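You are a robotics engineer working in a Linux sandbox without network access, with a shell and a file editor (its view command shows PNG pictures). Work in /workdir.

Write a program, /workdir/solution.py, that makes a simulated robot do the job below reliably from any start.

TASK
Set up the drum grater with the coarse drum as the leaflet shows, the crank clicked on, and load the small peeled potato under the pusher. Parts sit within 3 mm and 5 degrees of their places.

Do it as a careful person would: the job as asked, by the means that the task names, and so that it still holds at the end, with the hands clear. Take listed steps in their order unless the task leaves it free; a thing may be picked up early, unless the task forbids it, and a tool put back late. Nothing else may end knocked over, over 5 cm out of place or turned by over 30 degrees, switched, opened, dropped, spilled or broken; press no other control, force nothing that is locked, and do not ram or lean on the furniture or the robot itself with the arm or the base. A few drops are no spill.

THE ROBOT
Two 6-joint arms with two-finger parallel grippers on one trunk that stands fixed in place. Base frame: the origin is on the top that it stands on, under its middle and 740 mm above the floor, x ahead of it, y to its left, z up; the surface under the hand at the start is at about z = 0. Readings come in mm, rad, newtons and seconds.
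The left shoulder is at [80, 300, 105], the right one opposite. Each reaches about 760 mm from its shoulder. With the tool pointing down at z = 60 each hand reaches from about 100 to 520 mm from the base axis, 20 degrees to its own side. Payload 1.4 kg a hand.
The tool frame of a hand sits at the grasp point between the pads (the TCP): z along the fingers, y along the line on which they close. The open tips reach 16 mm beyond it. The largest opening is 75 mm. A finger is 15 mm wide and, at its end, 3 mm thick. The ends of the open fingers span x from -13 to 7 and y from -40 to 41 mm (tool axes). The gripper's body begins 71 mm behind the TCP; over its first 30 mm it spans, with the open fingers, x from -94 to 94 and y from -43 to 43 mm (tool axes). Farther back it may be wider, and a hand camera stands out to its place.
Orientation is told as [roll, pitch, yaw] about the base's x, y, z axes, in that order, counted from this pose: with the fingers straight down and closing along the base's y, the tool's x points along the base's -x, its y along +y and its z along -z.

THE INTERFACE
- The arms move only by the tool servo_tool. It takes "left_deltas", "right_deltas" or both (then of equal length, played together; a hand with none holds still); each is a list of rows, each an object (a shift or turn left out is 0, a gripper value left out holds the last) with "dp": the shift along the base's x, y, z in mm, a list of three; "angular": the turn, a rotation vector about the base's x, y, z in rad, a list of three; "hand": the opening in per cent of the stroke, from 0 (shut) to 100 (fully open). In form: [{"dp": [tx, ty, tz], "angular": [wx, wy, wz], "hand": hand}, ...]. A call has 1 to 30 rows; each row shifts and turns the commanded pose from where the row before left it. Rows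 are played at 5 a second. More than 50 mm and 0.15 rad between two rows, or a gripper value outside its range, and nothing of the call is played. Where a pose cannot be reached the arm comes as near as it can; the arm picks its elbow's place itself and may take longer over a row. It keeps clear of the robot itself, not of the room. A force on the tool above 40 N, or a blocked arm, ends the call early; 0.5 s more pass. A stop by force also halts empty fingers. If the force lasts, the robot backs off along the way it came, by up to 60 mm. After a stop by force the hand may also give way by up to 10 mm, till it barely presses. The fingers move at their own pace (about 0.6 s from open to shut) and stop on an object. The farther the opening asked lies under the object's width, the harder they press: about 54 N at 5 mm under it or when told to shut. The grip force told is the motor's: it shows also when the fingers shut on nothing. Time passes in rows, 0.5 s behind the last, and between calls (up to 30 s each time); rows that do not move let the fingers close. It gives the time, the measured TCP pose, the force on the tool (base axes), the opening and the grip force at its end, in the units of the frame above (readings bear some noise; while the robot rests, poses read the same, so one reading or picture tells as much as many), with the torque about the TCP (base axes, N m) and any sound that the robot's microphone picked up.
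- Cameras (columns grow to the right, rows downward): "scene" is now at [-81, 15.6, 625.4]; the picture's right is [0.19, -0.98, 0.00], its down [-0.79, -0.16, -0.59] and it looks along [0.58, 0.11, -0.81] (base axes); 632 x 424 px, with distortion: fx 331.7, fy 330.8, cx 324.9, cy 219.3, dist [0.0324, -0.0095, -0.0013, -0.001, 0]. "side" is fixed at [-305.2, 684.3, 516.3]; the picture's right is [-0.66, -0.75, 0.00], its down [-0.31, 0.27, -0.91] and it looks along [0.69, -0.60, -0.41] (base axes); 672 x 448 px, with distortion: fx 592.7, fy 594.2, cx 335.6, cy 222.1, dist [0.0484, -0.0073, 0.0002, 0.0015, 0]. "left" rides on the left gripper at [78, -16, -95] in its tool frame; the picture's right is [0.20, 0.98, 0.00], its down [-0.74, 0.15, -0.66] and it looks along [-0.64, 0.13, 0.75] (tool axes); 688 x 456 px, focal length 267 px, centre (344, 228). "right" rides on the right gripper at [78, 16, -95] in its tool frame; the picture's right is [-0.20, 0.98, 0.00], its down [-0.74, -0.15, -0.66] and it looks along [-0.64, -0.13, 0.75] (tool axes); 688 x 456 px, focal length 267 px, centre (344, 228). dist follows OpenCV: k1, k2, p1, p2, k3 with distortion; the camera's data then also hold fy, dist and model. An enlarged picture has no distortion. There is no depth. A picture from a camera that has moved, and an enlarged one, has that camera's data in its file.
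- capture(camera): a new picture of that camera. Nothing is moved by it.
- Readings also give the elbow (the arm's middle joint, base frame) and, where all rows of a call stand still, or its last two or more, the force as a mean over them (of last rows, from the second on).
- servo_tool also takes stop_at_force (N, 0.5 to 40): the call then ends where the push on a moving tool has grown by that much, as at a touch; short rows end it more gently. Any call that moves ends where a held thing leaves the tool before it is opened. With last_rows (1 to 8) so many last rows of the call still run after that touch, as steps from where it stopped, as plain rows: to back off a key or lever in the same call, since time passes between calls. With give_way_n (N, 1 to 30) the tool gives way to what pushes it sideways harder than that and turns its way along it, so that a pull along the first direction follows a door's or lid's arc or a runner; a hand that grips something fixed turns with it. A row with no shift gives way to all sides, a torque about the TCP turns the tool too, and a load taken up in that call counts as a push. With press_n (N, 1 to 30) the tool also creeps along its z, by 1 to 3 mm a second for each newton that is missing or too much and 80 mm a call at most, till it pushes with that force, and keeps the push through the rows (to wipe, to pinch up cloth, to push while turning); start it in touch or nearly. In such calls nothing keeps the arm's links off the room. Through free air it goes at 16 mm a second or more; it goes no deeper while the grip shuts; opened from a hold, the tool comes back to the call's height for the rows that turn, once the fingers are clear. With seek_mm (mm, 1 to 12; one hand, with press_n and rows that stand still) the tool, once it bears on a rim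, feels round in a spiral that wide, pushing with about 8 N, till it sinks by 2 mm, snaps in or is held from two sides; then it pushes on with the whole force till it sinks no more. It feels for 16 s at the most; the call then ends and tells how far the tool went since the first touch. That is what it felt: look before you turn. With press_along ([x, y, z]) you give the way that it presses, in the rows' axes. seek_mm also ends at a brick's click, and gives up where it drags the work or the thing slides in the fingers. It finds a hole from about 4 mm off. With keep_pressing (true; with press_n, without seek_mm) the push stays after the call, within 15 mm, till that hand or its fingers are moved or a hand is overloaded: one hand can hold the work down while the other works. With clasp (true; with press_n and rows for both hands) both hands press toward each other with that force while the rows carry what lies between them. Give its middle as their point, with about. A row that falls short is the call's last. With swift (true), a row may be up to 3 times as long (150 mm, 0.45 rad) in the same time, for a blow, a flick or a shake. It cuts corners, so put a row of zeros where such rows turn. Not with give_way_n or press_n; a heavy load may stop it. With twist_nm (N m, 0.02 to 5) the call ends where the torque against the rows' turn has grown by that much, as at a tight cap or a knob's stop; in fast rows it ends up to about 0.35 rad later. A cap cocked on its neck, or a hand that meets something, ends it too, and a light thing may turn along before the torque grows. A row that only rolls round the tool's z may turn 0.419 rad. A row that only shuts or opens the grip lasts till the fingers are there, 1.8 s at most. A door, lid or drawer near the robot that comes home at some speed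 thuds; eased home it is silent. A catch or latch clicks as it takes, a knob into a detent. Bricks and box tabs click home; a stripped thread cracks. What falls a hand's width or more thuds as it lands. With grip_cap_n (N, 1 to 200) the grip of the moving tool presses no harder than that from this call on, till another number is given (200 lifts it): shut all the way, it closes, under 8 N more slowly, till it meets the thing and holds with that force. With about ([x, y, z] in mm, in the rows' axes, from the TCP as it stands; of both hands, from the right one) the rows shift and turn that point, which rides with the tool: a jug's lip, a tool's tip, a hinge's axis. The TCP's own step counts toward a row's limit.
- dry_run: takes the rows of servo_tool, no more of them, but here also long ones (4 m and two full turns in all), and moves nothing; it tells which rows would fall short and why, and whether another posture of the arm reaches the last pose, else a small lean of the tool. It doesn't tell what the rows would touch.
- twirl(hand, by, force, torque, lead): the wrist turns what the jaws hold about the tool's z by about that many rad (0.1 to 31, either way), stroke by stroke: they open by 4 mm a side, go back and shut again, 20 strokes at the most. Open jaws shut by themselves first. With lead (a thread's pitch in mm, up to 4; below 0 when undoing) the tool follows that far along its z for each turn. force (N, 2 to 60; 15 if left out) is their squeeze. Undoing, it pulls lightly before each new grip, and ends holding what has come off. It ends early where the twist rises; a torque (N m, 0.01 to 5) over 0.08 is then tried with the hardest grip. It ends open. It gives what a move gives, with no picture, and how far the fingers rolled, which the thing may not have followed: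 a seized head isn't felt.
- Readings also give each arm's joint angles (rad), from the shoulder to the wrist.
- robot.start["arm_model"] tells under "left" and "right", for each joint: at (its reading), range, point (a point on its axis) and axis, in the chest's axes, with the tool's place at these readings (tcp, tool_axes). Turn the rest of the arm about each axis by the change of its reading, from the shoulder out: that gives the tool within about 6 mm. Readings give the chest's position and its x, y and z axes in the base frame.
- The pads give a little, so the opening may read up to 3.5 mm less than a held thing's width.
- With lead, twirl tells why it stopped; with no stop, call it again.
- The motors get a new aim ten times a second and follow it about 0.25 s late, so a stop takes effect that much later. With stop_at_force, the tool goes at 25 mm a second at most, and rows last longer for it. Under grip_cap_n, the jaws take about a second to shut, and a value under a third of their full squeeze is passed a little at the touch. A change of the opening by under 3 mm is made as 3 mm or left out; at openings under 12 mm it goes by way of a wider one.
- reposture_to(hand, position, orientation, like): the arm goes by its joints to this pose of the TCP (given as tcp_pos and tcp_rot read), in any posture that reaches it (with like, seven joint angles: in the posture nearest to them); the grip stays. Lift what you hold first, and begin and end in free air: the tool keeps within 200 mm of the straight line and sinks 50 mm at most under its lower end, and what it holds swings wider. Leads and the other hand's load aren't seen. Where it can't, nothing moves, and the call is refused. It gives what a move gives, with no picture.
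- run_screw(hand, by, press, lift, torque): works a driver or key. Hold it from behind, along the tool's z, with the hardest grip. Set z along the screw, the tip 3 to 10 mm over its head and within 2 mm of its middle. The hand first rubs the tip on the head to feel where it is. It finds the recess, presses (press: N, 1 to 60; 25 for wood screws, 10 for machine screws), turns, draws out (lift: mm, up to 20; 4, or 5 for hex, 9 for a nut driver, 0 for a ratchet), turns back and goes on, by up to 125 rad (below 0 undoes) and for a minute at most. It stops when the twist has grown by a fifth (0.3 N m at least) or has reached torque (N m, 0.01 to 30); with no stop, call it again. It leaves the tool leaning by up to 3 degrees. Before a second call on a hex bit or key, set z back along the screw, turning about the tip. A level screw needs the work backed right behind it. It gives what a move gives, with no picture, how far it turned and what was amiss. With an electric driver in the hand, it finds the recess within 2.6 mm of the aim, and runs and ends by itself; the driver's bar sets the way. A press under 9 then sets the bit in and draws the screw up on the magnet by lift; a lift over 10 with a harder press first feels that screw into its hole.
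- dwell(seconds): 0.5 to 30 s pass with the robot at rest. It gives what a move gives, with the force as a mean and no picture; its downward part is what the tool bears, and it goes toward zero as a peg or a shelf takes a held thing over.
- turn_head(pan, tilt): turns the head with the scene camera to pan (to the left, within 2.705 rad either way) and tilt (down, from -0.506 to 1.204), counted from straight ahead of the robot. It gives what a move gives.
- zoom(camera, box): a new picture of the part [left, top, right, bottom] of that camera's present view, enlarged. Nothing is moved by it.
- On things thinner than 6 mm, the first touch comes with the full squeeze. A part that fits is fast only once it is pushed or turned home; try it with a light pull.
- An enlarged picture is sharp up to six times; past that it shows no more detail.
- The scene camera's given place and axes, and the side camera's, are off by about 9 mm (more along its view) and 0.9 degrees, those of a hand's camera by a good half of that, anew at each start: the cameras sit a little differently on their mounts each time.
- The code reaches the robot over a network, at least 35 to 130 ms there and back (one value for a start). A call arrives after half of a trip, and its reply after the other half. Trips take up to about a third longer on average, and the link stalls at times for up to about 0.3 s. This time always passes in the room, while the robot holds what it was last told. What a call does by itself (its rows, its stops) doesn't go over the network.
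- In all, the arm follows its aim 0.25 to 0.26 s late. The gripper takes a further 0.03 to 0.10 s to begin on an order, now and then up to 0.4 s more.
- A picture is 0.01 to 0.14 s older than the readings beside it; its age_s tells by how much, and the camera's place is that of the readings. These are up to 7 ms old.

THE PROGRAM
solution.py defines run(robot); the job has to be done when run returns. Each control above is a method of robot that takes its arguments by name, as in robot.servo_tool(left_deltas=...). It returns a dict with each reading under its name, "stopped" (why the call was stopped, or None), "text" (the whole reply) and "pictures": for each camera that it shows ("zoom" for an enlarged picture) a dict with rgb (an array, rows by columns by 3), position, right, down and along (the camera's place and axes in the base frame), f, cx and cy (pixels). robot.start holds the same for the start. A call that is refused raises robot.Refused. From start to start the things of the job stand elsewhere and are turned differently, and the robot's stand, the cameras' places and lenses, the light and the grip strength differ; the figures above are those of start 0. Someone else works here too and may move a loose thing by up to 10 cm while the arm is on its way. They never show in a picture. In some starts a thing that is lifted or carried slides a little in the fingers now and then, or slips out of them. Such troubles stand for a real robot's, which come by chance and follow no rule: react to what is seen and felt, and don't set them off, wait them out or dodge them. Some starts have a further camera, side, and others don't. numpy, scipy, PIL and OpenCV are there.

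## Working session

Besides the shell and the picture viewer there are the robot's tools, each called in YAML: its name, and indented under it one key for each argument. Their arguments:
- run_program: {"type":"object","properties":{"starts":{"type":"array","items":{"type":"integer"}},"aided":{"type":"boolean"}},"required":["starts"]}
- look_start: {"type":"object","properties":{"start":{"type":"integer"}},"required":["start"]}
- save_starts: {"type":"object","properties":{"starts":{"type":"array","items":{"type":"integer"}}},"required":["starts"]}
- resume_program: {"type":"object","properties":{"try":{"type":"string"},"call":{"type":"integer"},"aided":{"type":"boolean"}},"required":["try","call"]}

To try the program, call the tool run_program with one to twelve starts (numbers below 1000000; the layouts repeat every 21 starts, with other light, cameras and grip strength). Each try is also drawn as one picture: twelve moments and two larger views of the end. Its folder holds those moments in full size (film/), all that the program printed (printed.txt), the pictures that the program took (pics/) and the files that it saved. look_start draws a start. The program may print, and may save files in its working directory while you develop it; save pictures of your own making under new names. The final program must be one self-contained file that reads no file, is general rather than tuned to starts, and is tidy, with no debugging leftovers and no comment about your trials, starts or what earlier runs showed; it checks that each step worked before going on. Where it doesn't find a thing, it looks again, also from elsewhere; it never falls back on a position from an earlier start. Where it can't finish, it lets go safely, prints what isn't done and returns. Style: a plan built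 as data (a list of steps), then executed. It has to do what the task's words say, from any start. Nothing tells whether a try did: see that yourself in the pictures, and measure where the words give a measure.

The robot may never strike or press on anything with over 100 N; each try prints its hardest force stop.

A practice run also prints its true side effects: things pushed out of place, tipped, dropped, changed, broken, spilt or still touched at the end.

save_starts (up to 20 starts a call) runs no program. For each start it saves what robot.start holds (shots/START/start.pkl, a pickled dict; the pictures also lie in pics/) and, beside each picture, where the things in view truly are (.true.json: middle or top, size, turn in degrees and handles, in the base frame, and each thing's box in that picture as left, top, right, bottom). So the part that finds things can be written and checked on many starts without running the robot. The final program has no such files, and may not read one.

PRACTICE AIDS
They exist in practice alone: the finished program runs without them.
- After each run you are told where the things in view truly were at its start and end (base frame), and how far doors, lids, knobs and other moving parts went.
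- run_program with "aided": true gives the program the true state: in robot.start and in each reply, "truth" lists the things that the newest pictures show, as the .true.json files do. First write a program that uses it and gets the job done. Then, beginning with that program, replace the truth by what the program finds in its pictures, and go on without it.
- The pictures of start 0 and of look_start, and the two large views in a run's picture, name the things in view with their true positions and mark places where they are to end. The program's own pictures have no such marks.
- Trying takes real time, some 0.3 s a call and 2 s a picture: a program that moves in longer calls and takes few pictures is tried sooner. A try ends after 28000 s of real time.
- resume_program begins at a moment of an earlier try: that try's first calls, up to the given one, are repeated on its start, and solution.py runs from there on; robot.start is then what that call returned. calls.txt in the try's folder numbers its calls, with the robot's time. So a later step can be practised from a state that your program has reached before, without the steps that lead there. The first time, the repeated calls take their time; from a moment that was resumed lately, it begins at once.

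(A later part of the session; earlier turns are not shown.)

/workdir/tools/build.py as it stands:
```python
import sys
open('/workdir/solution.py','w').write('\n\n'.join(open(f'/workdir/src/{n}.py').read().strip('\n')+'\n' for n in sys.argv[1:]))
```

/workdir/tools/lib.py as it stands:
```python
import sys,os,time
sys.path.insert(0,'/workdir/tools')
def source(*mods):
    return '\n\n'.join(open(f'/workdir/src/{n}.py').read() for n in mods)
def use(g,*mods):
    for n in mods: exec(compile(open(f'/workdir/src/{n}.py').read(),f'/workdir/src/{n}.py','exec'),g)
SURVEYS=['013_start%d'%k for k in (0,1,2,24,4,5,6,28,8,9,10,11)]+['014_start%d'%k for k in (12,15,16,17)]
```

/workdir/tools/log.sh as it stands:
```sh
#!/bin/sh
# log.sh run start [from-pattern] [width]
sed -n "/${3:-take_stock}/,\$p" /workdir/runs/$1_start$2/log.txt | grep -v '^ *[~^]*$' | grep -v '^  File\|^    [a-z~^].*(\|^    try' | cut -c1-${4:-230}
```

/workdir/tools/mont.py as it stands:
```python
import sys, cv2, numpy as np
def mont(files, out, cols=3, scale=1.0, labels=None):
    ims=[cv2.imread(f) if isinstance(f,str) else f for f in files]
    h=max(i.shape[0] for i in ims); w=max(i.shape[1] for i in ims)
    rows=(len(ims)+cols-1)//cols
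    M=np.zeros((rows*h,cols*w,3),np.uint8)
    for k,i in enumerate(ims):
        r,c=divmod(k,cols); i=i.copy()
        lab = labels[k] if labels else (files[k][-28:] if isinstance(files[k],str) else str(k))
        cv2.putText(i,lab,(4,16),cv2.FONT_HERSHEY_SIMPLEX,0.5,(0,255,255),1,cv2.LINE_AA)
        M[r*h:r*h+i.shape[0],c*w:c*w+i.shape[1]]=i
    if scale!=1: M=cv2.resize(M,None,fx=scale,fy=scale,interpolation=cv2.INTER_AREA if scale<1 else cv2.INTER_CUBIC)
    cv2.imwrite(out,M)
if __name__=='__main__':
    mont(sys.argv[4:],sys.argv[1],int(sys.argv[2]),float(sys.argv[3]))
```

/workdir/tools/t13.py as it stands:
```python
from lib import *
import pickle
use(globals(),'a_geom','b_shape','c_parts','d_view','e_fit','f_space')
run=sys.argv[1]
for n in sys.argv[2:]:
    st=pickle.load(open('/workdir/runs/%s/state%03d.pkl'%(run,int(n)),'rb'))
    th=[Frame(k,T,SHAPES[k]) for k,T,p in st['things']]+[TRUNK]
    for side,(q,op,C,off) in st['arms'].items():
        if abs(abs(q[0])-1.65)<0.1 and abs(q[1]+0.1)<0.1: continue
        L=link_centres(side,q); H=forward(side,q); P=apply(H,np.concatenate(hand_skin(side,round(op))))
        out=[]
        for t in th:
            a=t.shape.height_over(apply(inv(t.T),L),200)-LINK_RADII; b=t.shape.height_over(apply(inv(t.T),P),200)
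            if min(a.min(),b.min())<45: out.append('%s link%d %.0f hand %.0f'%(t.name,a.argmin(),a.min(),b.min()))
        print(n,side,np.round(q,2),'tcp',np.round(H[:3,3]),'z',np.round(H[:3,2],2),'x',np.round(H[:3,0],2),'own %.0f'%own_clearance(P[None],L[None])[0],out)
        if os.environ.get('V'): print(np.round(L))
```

run_program:
  starts: [1,2,6,8]

```text
start 1: the program ran to its end; ended at 749 s after 485 calls; force stops 0; side effects: none; picture: runs/024_start1/film.png
truly, at the start (base frame, mm): drum grater base middle [211.0, -136.0, 52.0], turned -21.0 degrees; small steel bowl middle [356.0, 196.0, 35.0], turned -90.0 degrees; grater housing middle [375.0, -325.0, 88.0], turned -78.0 degrees; locking pin middle [231.0, -310.0, 31.0], turned -88.0 degrees; coarse grating drum middle [253.0, 66.0, 41.0], turned 90.0 degrees; small peeled potato middle [173.0, 69.0, 23.0], turned -172.0 degrees; potato pusher middle [354.0, -474.0, 47.0], turned -118.0 degrees; grater crank middle [244.0, -433.0, 21.0], turned -2.0 degrees; orange napkin middle [274.0, 369.0, 17.0], its own corners [[375.0, 437.0, 1.0], [328.0, 362.0, 1.0], [208.0, 280.0, 1.0], [163.0, 383.0, 1.0]], 28% lying open; drum grater leaflet middle [549.0, 140.0, 133.0], turned -89.0 degrees; drum board middle [308.0, 124.0, 12.0], turned -90.0 degrees; fine grating drum middle [358.0, 66.0, 41.0], turned 90.0 degrees; housing board middle [300.0, -376.0, 13.0], turned -92.0 degrees
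truly, at the end (base frame, mm): drum grater base middle [246.0, -124.0, 52.0], turned -91.0 degrees; small steel bowl middle [248.0, -88.0, 38.0], turned -105.0 degrees; grater housing middle [246.0, -167.0, 158.0], turned -91.0 degrees; locking pin middle [223.0, -169.0, 91.0], turned -96.0 degrees; coarse grating drum middle [253.0, 66.0, 41.0], turned 90.0 degrees; small peeled potato middle [173.0, 69.0, 23.0], turned -172.0 degrees; potato pusher middle [354.0, -473.0, 47.0], turned -119.0 degrees; grater crank middle [244.0, -431.0, 21.0], turned -2.0 degrees; orange napkin middle [274.0, 369.0, 17.0], its own corners [[375.0, 437.0, 1.0], [328.0, 362.0, 1.0], [208.0, 280.0, 1.0], [163.0, 383.0, 1.0]], 28% lying open; housing board middle [300.0, -375.0, 13.0], turned -92.0 degrees
Trouble: the pin is not where it was.
Trouble: the right hand cannot reach there.
Trouble: a move ended early: stopped in row 14 (right hand): the arm was blocked; the commanded pose is now the measured one.
Trouble: a move ended early: right hand out of reach, approached as far as the arm can: row 4 (row 4: joint 2, 4, 5, 6 at its end (1 is at the shoulder); short by 3.0 mm and 0.105 rad).
Trouble: a move ended early: right hand out of reach, approached as far as the arm can: row 1 (row 1: joint 2, 4, 5, 6 at its end (1 is at the shoulder); short by 3.0 mm and 0.14 rad).
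Trouble: a move ended early: right hand out of reach, approached as far as the arm can: row 1 (row 1: joint 2, 4, 5, 6 at its end (1 is at the shoulder); short by 4.0 mm and 0.14 rad).
Not done: push the pin home.
Not done: slide the coarse drum in.
Not done: push the drum home.
Not done: push the crank on the shaft.
Not done: click the crank home.
Not done: hang the crank straight down.
Not done: load the potato.
Not done: set the pusher in the hopper.
Not done: ease the pusher down on the potato.

start 2: the program ran to its end; ended at 560 s after 333 calls; force stops 0; side effects: none; picture: runs/024_start2/film.png
truly, at the start (base frame, mm): drum grater base middle [216.0, 25.0, 52.0], turned 21.0 degrees; small steel bowl middle [306.0, 346.0, 35.0], turned -90.0 degrees; grater housing middle [341.0, -181.0, 88.0], turned -57.0 degrees; locking pin middle [187.0, -165.0, 31.0], turned -87.0 degrees; coarse grating drum middle [203.0, 216.0, 41.0], turned 90.0 degrees; small peeled potato middle [196.0, 344.0, 31.0], turned -70.0 degrees; potato pusher middle [341.0, -385.0, 42.0], turned 131.0 degrees; grater crank middle [204.0, -288.0, 21.0], turned 0.0 degrees; drum grater leaflet middle [521.0, 268.0, 133.0], turned -91.0 degrees; fine grating drum middle [308.0, 216.0, 41.0], turned 90.0 degrees; sev press leaflet middle [507.0, -173.0, 133.0], turned -90.0 degrees; drum board middle [258.0, 274.0, 12.0], turned -90.0 degrees; housing board middle [258.0, -230.0, 13.0], turned -90.0 degrees; orange napkin middle [224.0, 519.0, 17.0], its own corners [[325.0, 587.0, 1.0], [278.0, 512.0, 1.0], [158.0, 430.0, 1.0], [113.0, 533.0, 1.0]], 28% lying open
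truly, at the end (base frame, mm): drum grater base middle [242.0, 17.0, 52.0], turned -88.0 degrees; small steel bowl middle [242.0, 52.0, 38.0], turned -124.0 degrees; grater housing middle [244.0, -27.0, 158.0], turned -88.0 degrees; locking pin middle [235.0, -482.0, 7.0], turned 171.0 degrees; coarse grating drum middle [203.0, 216.0, 41.0], turned 90.0 degrees; small peeled potato middle [196.0, 344.0, 31.0], turned -70.0 degrees; potato pusher middle [341.0, -385.0, 42.0], turned 131.0 degrees; grater crank middle [204.0, -288.0, 21.0], turned 0.0 degrees; orange napkin middle [224.0, 519.0, 17.0], its own corners [[325.0, 587.0, 1.0], [278.0, 512.0, 1.0], [158.0, 430.0, 1.0], [113.0, 533.0, 1.0]], 28% lying open; drum board middle [258.0, 274.0, 12.0], turned -90.0 degrees
Trouble: no hand can bring the pin to its place.
Trouble: no hand can bring the pin to its place.
Trouble: no hand can bring the pin to its place.
Trouble: no hand can bring the pin to its place.
Trouble: no hand can bring the pin to its place.
Trouble: no hand can bring the pin to its place.
Not done: start the pin in its hole.
Not done: push the pin home.
Not done: slide the coarse drum in.
Not done: push the drum home.
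Not done: push the crank on the shaft.
Not done: click the crank home.
Not done: hang the crank straight down.
Not done: load the potato.
Not done: set the pusher in the hopper.
Not done: ease the pusher down on the potato.

start 6: the program ran to its end; ended at 627 s after 377 calls; force stops 0; side effects: none; picture: runs/024_start6/film.png
truly, at the start (base frame, mm): drum grater base middle [280.0, -124.0, 52.0], turned -87.0 degrees; small steel bowl middle [356.0, 196.0, 35.0], turned -90.0 degrees; grater housing middle [414.0, -216.0, 31.0], turned 15.0 degrees; locking pin middle [232.0, -330.0, 31.0], turned -88.0 degrees; coarse grating drum middle [253.0, 66.0, 41.0], turned 90.0 degrees; small peeled potato middle [163.0, 200.0, 21.0], turned 114.0 degrees; potato pusher middle [388.0, -474.0, 47.0], turned 162.0 degrees; grater crank middle [247.0, -453.0, 21.0], turned -1.0 degrees; orange napkin middle [274.0, 369.0, 17.0], its own corners [[375.0, 437.0, 1.0], [328.0, 362.0, 1.0], [208.0, 280.0, 1.0], [163.0, 383.0, 1.0]], 28% lying open; sev press leaflet middle [584.0, -326.0, 133.0], turned -90.0 degrees; housing board middle [302.0, -396.0, 13.0], turned -91.0 degrees; drum grater leaflet middle [558.0, 183.0, 133.0], turned -87.0 degrees; drum board middle [308.0, 124.0, 12.0], turned -90.0 degrees; fine grating drum middle [358.0, 66.0, 41.0], turned 90.0 degrees
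truly, at the end (base frame, mm): drum grater base middle [280.0, -124.0, 52.0], turned -87.0 degrees; small steel bowl middle [279.0, -89.0, 38.0], turned -80.0 degrees; grater housing middle [283.0, -168.0, 158.0], turned -87.0 degrees; locking pin middle [132.0, 96.0, 7.0], turned 14.0 degrees; coarse grating drum middle [253.0, 66.0, 41.0], turned 90.0 degrees; small peeled potato middle [163.0, 200.0, 21.0], turned 114.0 degrees; potato pusher middle [388.0, -474.0, 47.0], turned 162.0 degrees; grater crank middle [247.0, -453.0, 21.0], turned -1.0 degrees; housing board middle [302.0, -396.0, 13.0], turned -91.0 degrees; orange napkin middle [274.0, 369.0, 17.0], its own corners [[375.0, 437.0, 1.0], [328.0, 362.0, 1.0], [208.0, 280.0, 1.0], [163.0, 383.0, 1.0]], 28% lying open
Trouble: no hand can bring the pin to its place.
Trouble: no hand can bring the pin to its place.
Trouble: no hand can bring the pin to its place.
Trouble: no hand can bring the pin to its place.
Trouble: no hand can bring the pin to its place.
Trouble: no hand can bring the pin to its place.
Not done: start the pin in its hole.
Not done: push the pin home.
Not done: slide the coarse drum in.
Not done: push the drum home.
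Not done: push the crank on the shaft.
Not done: click the crank home.
Not done: hang the crank straight down.
Not done: load the potato.
Not done: set the pusher in the hopper.
Not done: ease the pusher down on the potato.

start 8: the program ran to its end; ended at 149 s after 152 calls; force stops 0; side effects: none; picture: runs/024_start8/film.png
truly, at the start (base frame, mm): drum grater base middle [250.0, -138.0, 52.0], turned -86.0 degrees; small steel bowl middle [359.0, 184.0, 34.0], turned -91.0 degrees; grater housing middle [408.0, -125.0, 41.0], turned 121.0 degrees; locking pin middle [231.0, -318.0, 31.0], turned -88.0 degrees; coarse grating drum middle [253.0, 57.0, 41.0], turned 46.0 degrees; small peeled potato middle [171.0, 210.0, 20.0], turned 20.0 degrees; potato pusher middle [397.0, -537.0, 42.0], turned 14.0 degrees; grater crank middle [244.0, -441.0, 21.0], turned -2.0 degrees; sev press leaflet middle [557.0, -323.0, 133.0], turned -90.0 degrees; orange napkin middle [274.0, 369.0, 17.0], its own corners [[375.0, 436.0, 1.0], [328.0, 362.0, 1.0], [208.0, 280.0, 1.0], [163.0, 383.0, 1.0]], 28% lying open; housing board middle [300.0, -385.0, 13.0], turned -92.0 degrees; drum grater leaflet middle [557.0, 176.0, 133.0], turned -86.0 degrees; drum board middle [310.0, 114.0, 12.0], turned -91.0 degrees; fine grating drum middle [358.0, 55.0, 41.0], turned 46.0 degrees
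truly, at the end (base frame, mm): drum grater base middle [250.0, -138.0, 52.0], turned -86.0 degrees; small steel bowl middle [249.0, -103.0, 38.0], turned -99.0 degrees; grater housing middle [408.0, -125.0, 41.0], turned 121.0 degrees; locking pin middle [231.0, -318.0, 31.0], turned -88.0 degrees; coarse grating drum middle [253.0, 57.0, 41.0], turned 50.0 degrees; small peeled potato middle [171.0, 210.0, 20.0], turned 20.0 degrees; potato pusher middle [397.0, -537.0, 42.0], turned 14.0 degrees; grater crank middle [244.0, -441.0, 21.0], turned -2.0 degrees; housing board middle [300.0, -385.0, 13.0], turned -92.0 degrees; orange napkin middle [274.0, 369.0, 17.0], its own corners [[375.0, 436.0, 1.0], [328.0, 362.0, 1.0], [208.0, 280.0, 1.0], [163.0, 383.0, 1.0]], 28% lying open
Trouble: no hand can bring the housing to its place.
Trouble: no hand can bring the housing to its place.
Trouble: no hand can bring the housing to its place.
Trouble: no hand can bring the housing to its place.
Trouble: no hand can bring the housing to its place.
Trouble: no hand can bring the housing to its place.
Not done: set the housing on the post.
Not done: press the housing down.
Not done: start the pin in its hole.
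Not done: push the pin home.
Not done: slide the coarse drum in.
Not done: push the drum home.
Not done: push the crank on the shaft.
Not done: click the crank home.
Not done: hang the crank straight down.
Not done: load the potato.
Not done: set the pusher in the hopper.
Not done: ease the pusher down on the potato.
```

```bash
cd /workdir; cat > tools/l.sh <<'E'
#!/bin/sh
# l.sh run start [from] [width] [to] : short log without looks
sed -n "/${3:-take_stock}/,/${5:-NEVER}/p" /workdir/runs/$1_start$2/log.txt | grep -v '^ *[~^]*$\|take_stock$\|^  \. boa\|^ *\. (\|\] look' | sed 's/missing \[\] //; s/ fin\[[^]]*\]//; s/ [0-9]*r\]/]/' | cut -c1-${4:-200}
E
chmod +x tools/l.sh; tools/log.sh 024 1 'fit housing' 220 | grep -v '^ *\. (\|take_stock$\|^  \. boa' | head -90
```

```text
[145 185s 203r] fit housing
  . [1.6 1.6 1.2]
  [145 185s 206r] pick left housing grip([  0.   0. 140.] w54 back67)
    [151 208s 220r] look 17 s:boa65,hou72 l:hou73 | hou 3.9/0.6
    [153 208s 221r] look 18 s:boa65,hou73 l:hou72 | hou 0.4/0.1
    [160 214s 225r] look 19 s:boa66,hou75 l:hou71 | hou 0.6/0.1
    [165 218s 229r] look 20 s:hou71 l:hou71 | hou 1.5/0.5
    . opening 53.8
    [169 223s 234r] look 21 s:hou69 l:hou69 | hou 0.9/0.6
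  [169 223s 234r] insert left
    . watch 0.00 of 0
    [173 228s 241r] look 22 s:boa81,boa72,bas66,hou73,bow66 l:hou64 | hou 0.8/0.5 bas 1.5/0.5
    [182 235s 247r] look 23 s:boa81,boa76,bas66,hou73,bow66 l:hou64 | hou 0.0/0.0 bas 0.4/0.1
    . off 0.8 0.2 (2.4 F1) (1.1) (0.5)
    [187 238s 251r] look 24 s:boa81,boa80,bas65,hou72,bow65 l:hou64 | hou 0.1/0.0 bas 0.5/0.1
    . off 0.7 0.4 34.9/0/-2 31.2/0/-0 28.8/0/-1 27.6/1/0 23.4/0/-0 21.6/0/-0 16.8/0/-1 11.0/0/-0 4.1/0/2 4.1/1/2 3.7/2/3 3.2/3/6 2.9/4/7 2.4/5/7 1.9/5/7 1.9/7/9 1.1/7/7 1.1/7/9 1.0/7/8 left -4.0
  [206 256s 269r] let_go left base
  [212 263s 275r] look 25 s:boa80,boa80,bas66,hou77,bow61 l:hou87 | hou 2.2/0.5 bas 1.0/0.2
  [225 277s 287r] survey 26 missing [] bas[246,-123,52] fin[358,67,41] hou<0.0 0.4> bow<0.0 1.0> dru[253,67,39] pus[355,-476,46] pot[173,69,22] cra[246,-435,18] pin[229,-308,35]
[225 277s 287r] fit pin
  . [ 2.9  3.4 39.3]
  [225 277s 308r] pick right pin grip([60.  0.  0.] w7 back48)
    [230 307s 323r] look 27 s:boa79,pin64 r:boa68,bas68,hou81,pin58 | pin 7.7/4.0
    [232 307s 325r] look 28 s:boa79,pin60 r:boa72,bas64,pin65 | pin 0.5/0.4
    [241 315s 329r] look 29 s:boa79,pin59 r:boa72,bas66,pin68 | pin 1.2/0.2
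    [250 322s 337r] look 30 s:boa77,pin62 r:bas66,pin71 | pin 3.8/3.5
    [263 332s 348r] look 31 s:boa76,pin63 r:boa72,bas67,pin70 | pin 2.6/0.5
    . opening 5.8
    [267 336s 354r] look 32 s:boa78,pin57 r:boa80,bas61,pin71 | pin 0.8/2.0
  [267 336s 354r] put_down right 
    [273 353s 371r] look 33 s:pin7 r:bas10,pin84 | pin 0.6/1.7
    [285 366s 380r] let_go right
  [290 371s 385r] look 34 s:pin0 r:pin74 | pin 3.1/1.0
  . [13.1 13.1 21.3]
  [295 389s 457r] pick left pin grip([52.  0.  0.] w7 back48)
    [303 438s 482r] look 35 s:pin-1 l:pin4 | pin 0.0/0.0
    [303 438s 482r] TROUBLE the pin is not where it was
  [321 458s 508r] survey 36 missing [] bas[246,-123,52] fin[358,67,41] hou<0.3 0.2> bow<0.0 1.4> dru[253,67,39] pus[355,-476,46] pot[173,69,22] cra[246,-435,18] pin[131,-118,8]
[321 458s 508r] fit pin
  . [ 4.   4.  21.9]
  [321 458s 537r] pick left pin grip([9. 0. 0.] w18 back48)
    [328 500s 559r] look 37 s:bas41,pin67 l:bas60,pin69 | pin 5.3/2.4
    [337 506s 564r] look 38 s:bas37,pin61 l:bas68,pin70 | pin 0.9/0.8
    [349 516s 571r] look 39 s:pin77 l:bas49,pin60 | pin 4.6/1.6
    [355 520s 574r] look 40 s:pin80 l:bas50,pin64 | pin 1.1/0.3
    . opening 16.6
    [359 525s 578r] look 41 s:bas39,pin58 l:bas74,pin67 | pin 7.1/0.9
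  [359 525s 578r] put_down left 
    [366 543s 597r] look 42 s:boa69,pin68 l:boa78,pin63 | pin 4.3/2.3
    [377 555s 608r] let_go left
  [382 560s 613r] look 43 s:boa72,pin62 l:boa80,pin68 | pin 2.3/6.0
  . [3.7 3.9 5.1]
  [384 568s 620r] pick left pin grip([6. 0. 0.] w18 back48)
    [389 578s 626r] look 44 s:boa72,pin64 l:boa78,pin69 | pin 3.0/0.7
    [397 584s 630r] look 45 s:boa71,pin61 l:boa77,pin70 | pin 0.7/0.1
    [406 591s 635r] look 46 s:boa71,pin63 l:boa80,pin62 | pin 0.7/0.3
    . opening 16.6
    [410 595s 640r] look 47 s:boa69,pin66 l:boa76,pin64 | pin 1.3/0.5
  [410 595s 640r] insert left
    . watch 0.00 of 0
    [416 615s 661r] look 48 s:hou70 l:boa86,pin74 | pin 4.4/4.0 hou 1.2/1.3
    [420 617s 664r] look 49 s:hou68 l:boa86,pin76 | pin 0.1/0.1 hou 0.3/0.1
    . off 0.4 0.2 (1.7) (0.9) (1.6) (0.9) (0.2)
    [426 621s 669r] look 50 s:hou68 l:boa85,pin76 | pin 0.1/0.1 hou 0.3/0.1
    . off 0.5 0.1 44.2/0/1 40.4/0/0 36.9/0/1 36.4/1/3 35.2/1/3 35.1/2/2 33.0/2/0 28.3/1/1 27.6/2/1 21.9/1/1 20.5/1/0 17.9/1/0 16.9/2/2 11.5/0/1 7.8/0/1 6.7/1/1 2.9/0/-0 2.3/1/2 left -2.2
  [444 638s 690r] let_go left housing
  [448 643s 695r] look 51 l:hou59,bow81 | pin 2.4/1.1 hou 2.5/0.9
  [463 662s 712r] survey 52 missing [] bas[246,-123,52] fin[358,67,41] hou<0.1 0.8> bow<0.0 1.4> dru[253,67,39] pus[355,-476,46] pot[173,69,22] cra[246,-435,18] pin<19.1 0.4>
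[463 662s 712r] push_home pin
  [463 662s 712r] bear_on pin
    [473 708s 747r] look 53 s:bas59,hou68,bow66,pin55 r:bas7,bow5,pin3 | pin 0.8/0.8
    [473 708s 747r] TROUBLE the right hand cannot reach there
  . <<482 stops so far: 1 | stopped in row 14 (right hand): the arm was blocked; the commanded pose is now the measured one>>
  [482 745s 768r] TROUBLE a move ended early: stopped in row 14 (right hand): the arm was blocked; the commanded pose is now the measured one
  . <<483 right hand out of reach, approached as far as the arm can: row 4 (row 4: joint 2, 4, 5, 6 at its end (1 is at the shoulder); short by 3.0 mm and 0.105 rad) | stops so far: 1>>
  [483 747s 770r] TROUBLE a move ended early: right hand out of reach, approached as far as the arm can: row 4 (row 4: joint 2, 4, 5, 6 at its end (1 is at the shoulder); short by 3.0 mm and 0.105 rad)
  . <<484 right hand out of reach, approached as far as the arm can: row 1 (row 1: joint 2, 4, 5, 6 at its end (1 is at the shoulder); short by 3.0 mm and 0.14 rad) | stops so far: 1>>
  [484 748s 771r] TROUBLE a move ended early: right hand out of reach, approached as far as the arm can: row 1 (row 1: joint 2, 4, 5, 6 at its end (1 is at the shoulder); short by 3.0 mm and 0.14 rad)
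  . <<485 right hand out of reach, approached as far as the arm can: row 1 (row 1: joint 2, 4, 5, 6 at its end (1 is at the shoulder); short by 4.0 mm and 0.14 rad) | stops so far: 1>>
  [485 749s 772r] TROUBLE a move ended early: right hand out of reach, approached as far as the arm can: row 1 (row 1: joint 2, 4, 5, 6 at its end (1 is at the shoulder); short by 4.0 mm and 0.14 rad)
[485 749s 772r] end MB 953 cpu 189
```

```bash
cd /workdir; for s in 2 6; do tools/l.sh 024 $s 'fit housing' 180 | head -36; done; tools/l.sh 024 8 take_stock | head -14; tail -qn1 runs/024_*/log.txt
```

```text
[144 177s] fit housing
  . [1.4 1.4 1.3]
  [144 177s] pick left housing grip([  0.   0. 140.] w54 back70)
    . opening 53.6
  [167 213s] insert left
    . watch 0.80 of 26
    . off 0.5 0.3 (3.3 F1) (1.6) (0.9) (0.7) (0.7) (0.7) (0.7)
    . off 0.3 0.2 34.2/0/-1 31.8/0/-0 28.4/0/-0 27.2/0/-2 27.0/1/-0 19.7/0/-0 15.2/0/-0 10.5/0/-1 6.0/0/1 5.6/1/1 5.1/2/5 4.7/3/6 4.9/4/8 4.7/5/8 3.7/7/11 3.2/7/11 left -1.7
  [206 260s] let_go left base
  [228 291s] survey 27 bas[242,17,52] hou<-0.2 0.6> bow<0.0 1.5> dru[202,217,40] pus[344,-388,37] pot[196,346,32] cra[202,-290,25] pin[185,-165,33]
[228 291s] fit pin
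  . [ 3.   3.  20.6]
  [228 291s] pick right pin grip([60.  0.  0.] w7 back48)
    . opening 5.8
  [250 339s] put_down right 
    [266 362s] let_go right
  [273 373s] TROUBLE no hand can bring the pin to its place
  [283 373s] survey 34 bas[242,17,52] hou<-0.1 0.5> bow<0.0 1.5> dru[202,217,40] pus[344,-388,37] pot[196,346,32] cra[202,-290,25] pin[236,-487,4]
[283 373s] fit pin
  [283 373s] TROUBLE no hand can bring the pin to its place
  [293 373s] survey 35 bas[242,17,52] hou<-0.1 0.5> bow<0.0 1.5> dru[202,217,40] pus[344,-388,37] pot[196,346,32] cra[202,-290,25] pin[236,-487,4]
[293 373s] fit pin
  [293 373s] TROUBLE no hand can bring the pin to its place
  [303 373s] survey 36 bas[242,17,52] hou<-0.2 0.5> bow<0.0 1.5> dru[202,217,40] pus[344,-388,37] pot[196,346,32] cra[202,-290,25] pin[236,-487,4]
[303 373s] fit pin
  [303 373s] TROUBLE no hand can bring the pin to its place
  [313 373s] survey 37 bas[242,17,52] hou<-0.2 0.5> bow<0.0 1.5> dru[202,217,40] pus[344,-388,37] pot[196,346,32] cra[202,-290,25] pin[236,-487,4]
[313 373s] fit pin
  [313 373s] TROUBLE no hand can bring the pin to its place
  [323 373s] survey 38 bas[242,17,52] hou<-0.1 0.6> bow<0.0 1.5> dru[202,217,40] pus[344,-388,37] pot[196,346,32] cra[202,-290,25] pin[236,-487,4]
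[323 373s] fit pin
  [323 373s] TROUBLE no hand can bring the pin to its place
  [333 373s] survey 39 bas[242,17,52] hou<-0.2 0.5> bow<0.0 1.5> dru[202,217,40] pus[344,-388,37] pot[196,346,32] cra[202,-290,25] pin[236,-487,4]
[333 373s] end MB 978 cpu 412
[96 121s] fit housing
  . [ 3.5 15.9  1.6]
  [96 121s] pick right housing grip([  0.   0. 140.] w58 back66)
    . opening 57.7
  [126 164s] insert right
    . watch 0.78 of 76
    . off 0.8 1.0 (1.6) (1.3) (2.7 F1) (2.6 F1) (0.8) (1.0) (1.5)
    . off 1.7 0.3 (1.8) (1.8) (0.6) (0.5)
    . off 0.4 0.4 33.0/0/-1 30.3/0/-0 29.3/1/-1 21.6/0/-1 20.1/0/-1 17.2/0/-0 15.4/0/-1 14.4/1/0 10.5/0/-1 9.2/0/-0 7.8/0/-0 6.4/0/2 6.1/1/4 5.7/2/4 5.4/3/6 3.9/3/6 3.8/4/6 4.3/5/8
  [179 227s] let_go right base
  [202 262s] survey 25 bas[280,-124,52] hou<0.1 0.5> dru[254,68,38] pus[387,-473,48] pot[163,200,22] cra[248,-455,19] pin[230,-329,35] bow[252,-94,40]
[202 262s] fit bowl
  . [1.4 1.4 1.5]
  [202 262s] pick left bowl grip([48.  0. 36.] w2 back62)
    . opening 4.9
  [227 299s] insert left
    . off 0.6 0.5 (1.8) (1.1) (1.1) (1.0) (0.9)
    . off 0.4 0.9 7.9/0/0 4.5/0/1 1.5/0/4 1.5/0/7 left 1.1
  [245 315s] let_go left base
  [264 334s] survey 34 bas[280,-124,52] hou<0.3 0.6> dru[254,68,38] pus[387,-473,48] pot[163,200,22] cra[248,-455,19] pin[230,-329,35] bow<0.0 1.2>
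[264 334s] fit pin
  . [ 3.   4.6 20.4]
  [264 334s] pick right pin grip([60.  0.  0.] w7 back48)
    . opening 5.9
  [292 393s] put_down right 
    [309 420s] let_go right
  [317 440s] TROUBLE no hand can bring the pin to its place
  [327 440s] survey 42 bas[280,-124,52] hou<0.5 0.5> dru[254,68,38] pus[387,-473,48] pot[163,200,22] cra[248,-455,19] pin[134,99,2] bow<0.0 1.4>
[327 440s] fit pin
  [327 440s] TROUBLE no hand can bring the pin to its place
  [337 440s] survey 43 bas[280,-124,52] hou<0.6 0.6> dru[254,68,38] pus[387,-473,48] pot[163,200,22] cra[248,-455,19] pin[134,99,2] bow<0.0 1.3>
[337 440s] fit pin
  [337 440s] TROUBLE no hand can bring the pin to its place
  [347 440s] survey 44 bas[280,-124,52] hou<0.6 0.6> dru[254,68,38] pus[387,-473,48] pot[163,200,22] cra[248,-455,19] pin[134,99,2] bow<0.0 1.3>
[347 440s] fit pin
  [347 440s] TROUBLE no hand can bring the pin to its place
  [24 15s] survey 1 bas[250,-138,52] hou[407,-125,42] bow[361,186,32] dru[255,59,37] pus[401,-541,38] pot[171,209,22] cra[245,-443,19] pin[228,-316,35]
[24 15s] fit bowl
  . [1.4 1.4 1.4]
  [24 15s] pick left bowl grip([48.  0. 36.] w2 back57)
    . opening 3.6
  [49 73s] insert left
    . off 1.2 0.6 (2.1 F1) (3.1 F1) (0.8) (2.0) (1.5) (1.0) (0.8)
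    . off 0.3 0.8 7.9/0/0 2.3/0/4 0.5/0/2 left 0.4
  [74 99s] let_go left base
  [92 120s] survey 11 bas[250,-138,52] hou[407,-125,42] bow<0.0 1.9> dru[255,59,37] pus[401,-541,38] pot[171,209,22] cra[245,-443,19] pin[228,-316,35]
[92 120s] fit housing
  [92 120s] TROUBLE no hand can bring the housing to its place
  [102 120s] survey 12 bas[250,-138,52] hou[407,-125,42] bow<0.0 1.9> dru[255,59,37] pus[401,-541,38] pot[171,209,22] cra[245,-443,19] pin[228,-316,35]
[102 120s] fit housing
[485 749s 772r] end MB 953 cpu 189
[333 373s 871r] end MB 978 cpu 412
[377 440s 1000r] end MB 999 cpu 498
[152 120s 212r] end MB 966 cpu 63
```

```bash
cd /workdir; python tools/mont.py view/m.png 3 0.63 runs/024_start1/v049_left.jpg runs/024_start1/v049_scene.jpg runs/024_start1/v035_left.jpg runs/024_start1/v034_right.jpg runs/024_start1/v053_right.jpg runs/024_start1/v053_scene.jpg; cd tools; python t13.py 024_start1 35 49 53; python t13.py 024_start6 14 15 16
```

```text
35 left [-1.49  0.64  1.22  1.26 -0.    0.62] tcp [118. -94.  64.] z [ 0.   -0.02 -1.  ] x [ 0.52  0.86 -0.02] own 134 ['pin link4 144 hand 36', 'trunk link7 45 hand 61']
49 left [-1.5   0.29  1.72  0.6   0.02  1.63] tcp [ 141. -162.  103.] z [ 0.06 -0.5  -0.86] x [1.   0.03 0.05] own 225 ['housing link10 86 hand 17', 'pin link10 117 hand 0', 'trunk link9 37 hand 58']
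53 right [-0.62 -0.88  2.42  2.43  0.86  1.07] tcp [  93. -138.  253.] z [ 0.05  0.9  -0.44] x [0.47 0.37 0.81] own 9 []
14 right [ 0.67  0.65  1.26  1.48 -0.31 -1.04] tcp [ 391. -147.   79.] z [-0.   -0.38 -0.92] x [ 0.18 -0.91  0.38] own 136 ['base link10 90 hand 35', 'housing link12 108 hand 10', 'bowl link10 122 hand 31']
15 right [ 0.67  0.65  1.26  1.48 -0.31 -1.04] tcp [ 392. -147.   80.] z [ 0.   -0.38 -0.92] x [ 0.18 -0.91  0.38] own 136 ['base link10 90 hand 35', 'housing link12 109 hand 10', 'bowl link10 122 hand 31']
16 right [ 0.7   0.62  1.33  1.39 -0.35 -1.1 ] tcp [ 396. -140.   75.] z [ 0.08 -0.39 -0.92] x [ 0.25 -0.89  0.4 ] own 150 ['base link10 84 hand 35', 'housing link12 107 hand 8', 'bowl link10 113 hand 25']
```

View /workdir/view/m.png

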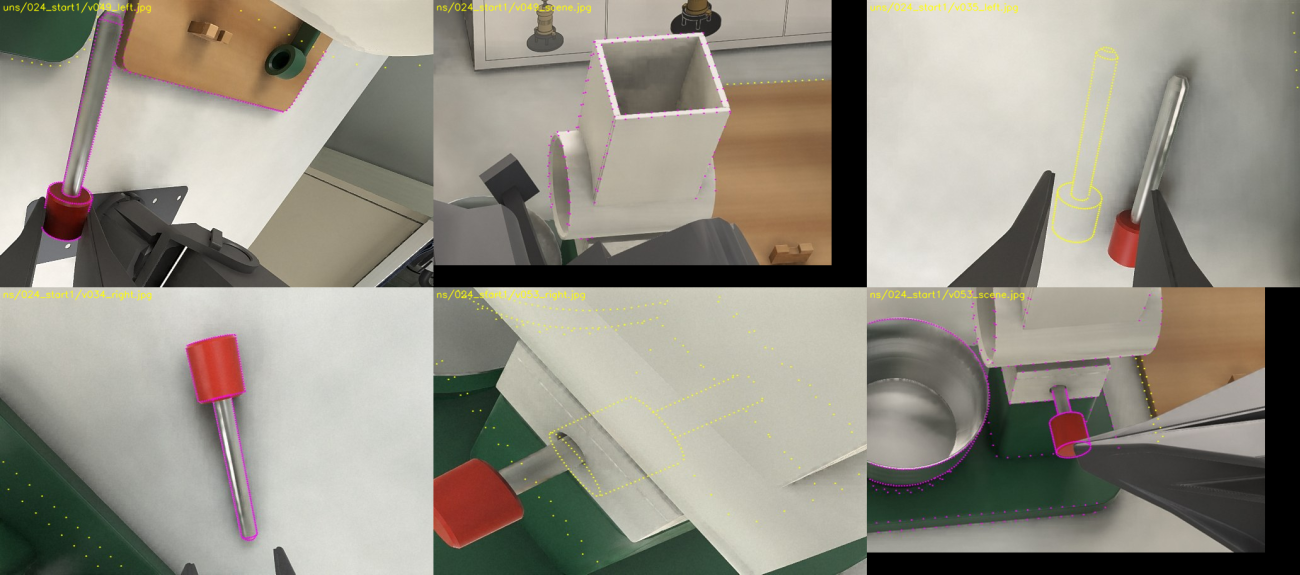

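```bash
cd /workdir; ls; wc -l src/*.py; cat tools/b.sh tools/full.sh; ls runs | tail -20
```

```text
__pycache__
pics
runs
shots
solution.py
src
start0
tools
view
   164 src/a_geom.py
   206 src/b_shape.py
   233 src/c_parts.py
   168 src/d_view.py
    66 src/dev_basic.py
    16 src/dev_e1.py
    24 src/dev_e2.py
    54 src/dev_e3.py
    35 src/dev_e4.py
    37 src/dev_e5.py
    24 src/dev_e6.py
    30 src/dev_e7.py
    27 src/dev_e8.py
    35 src/dev_e9.py
    96 src/dev_log.py
    11 src/dev_r1.py
    24 src/dev_r2.py
     7 src/dev_run.py
    18 src/dev_truth.py
   206 src/e_fit.py
   102 src/f_space.py
   271 src/g_arm.py
   387 src/h_sight.py
   157 src/i_grasp.py
   473 src/j_job.py
    41 src/k_plan.py
    23 src/kin0.py
  2935 total
#!/bin/sh
cd /workdir; python tools/build.py a_geom b_shape c_parts d_view e_fit f_space g_arm h_sight i_grasp j_job "$@"; python -m pyflakes solution.py 2>/dev/null | head; python -m py_compile solution.py
#!/bin/sh
/workdir/tools/b.sh dev_log k_plan dev_run
015_start0
015_start1
016_start0
017_start0
018_start0
018_start1
019_start0
019_start1
020_start0
020_start1
021_start0
022_start0
023_start0
023_start1
023_start2
023_start6
024_start1
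024_start2
024_start6
024_start8
```

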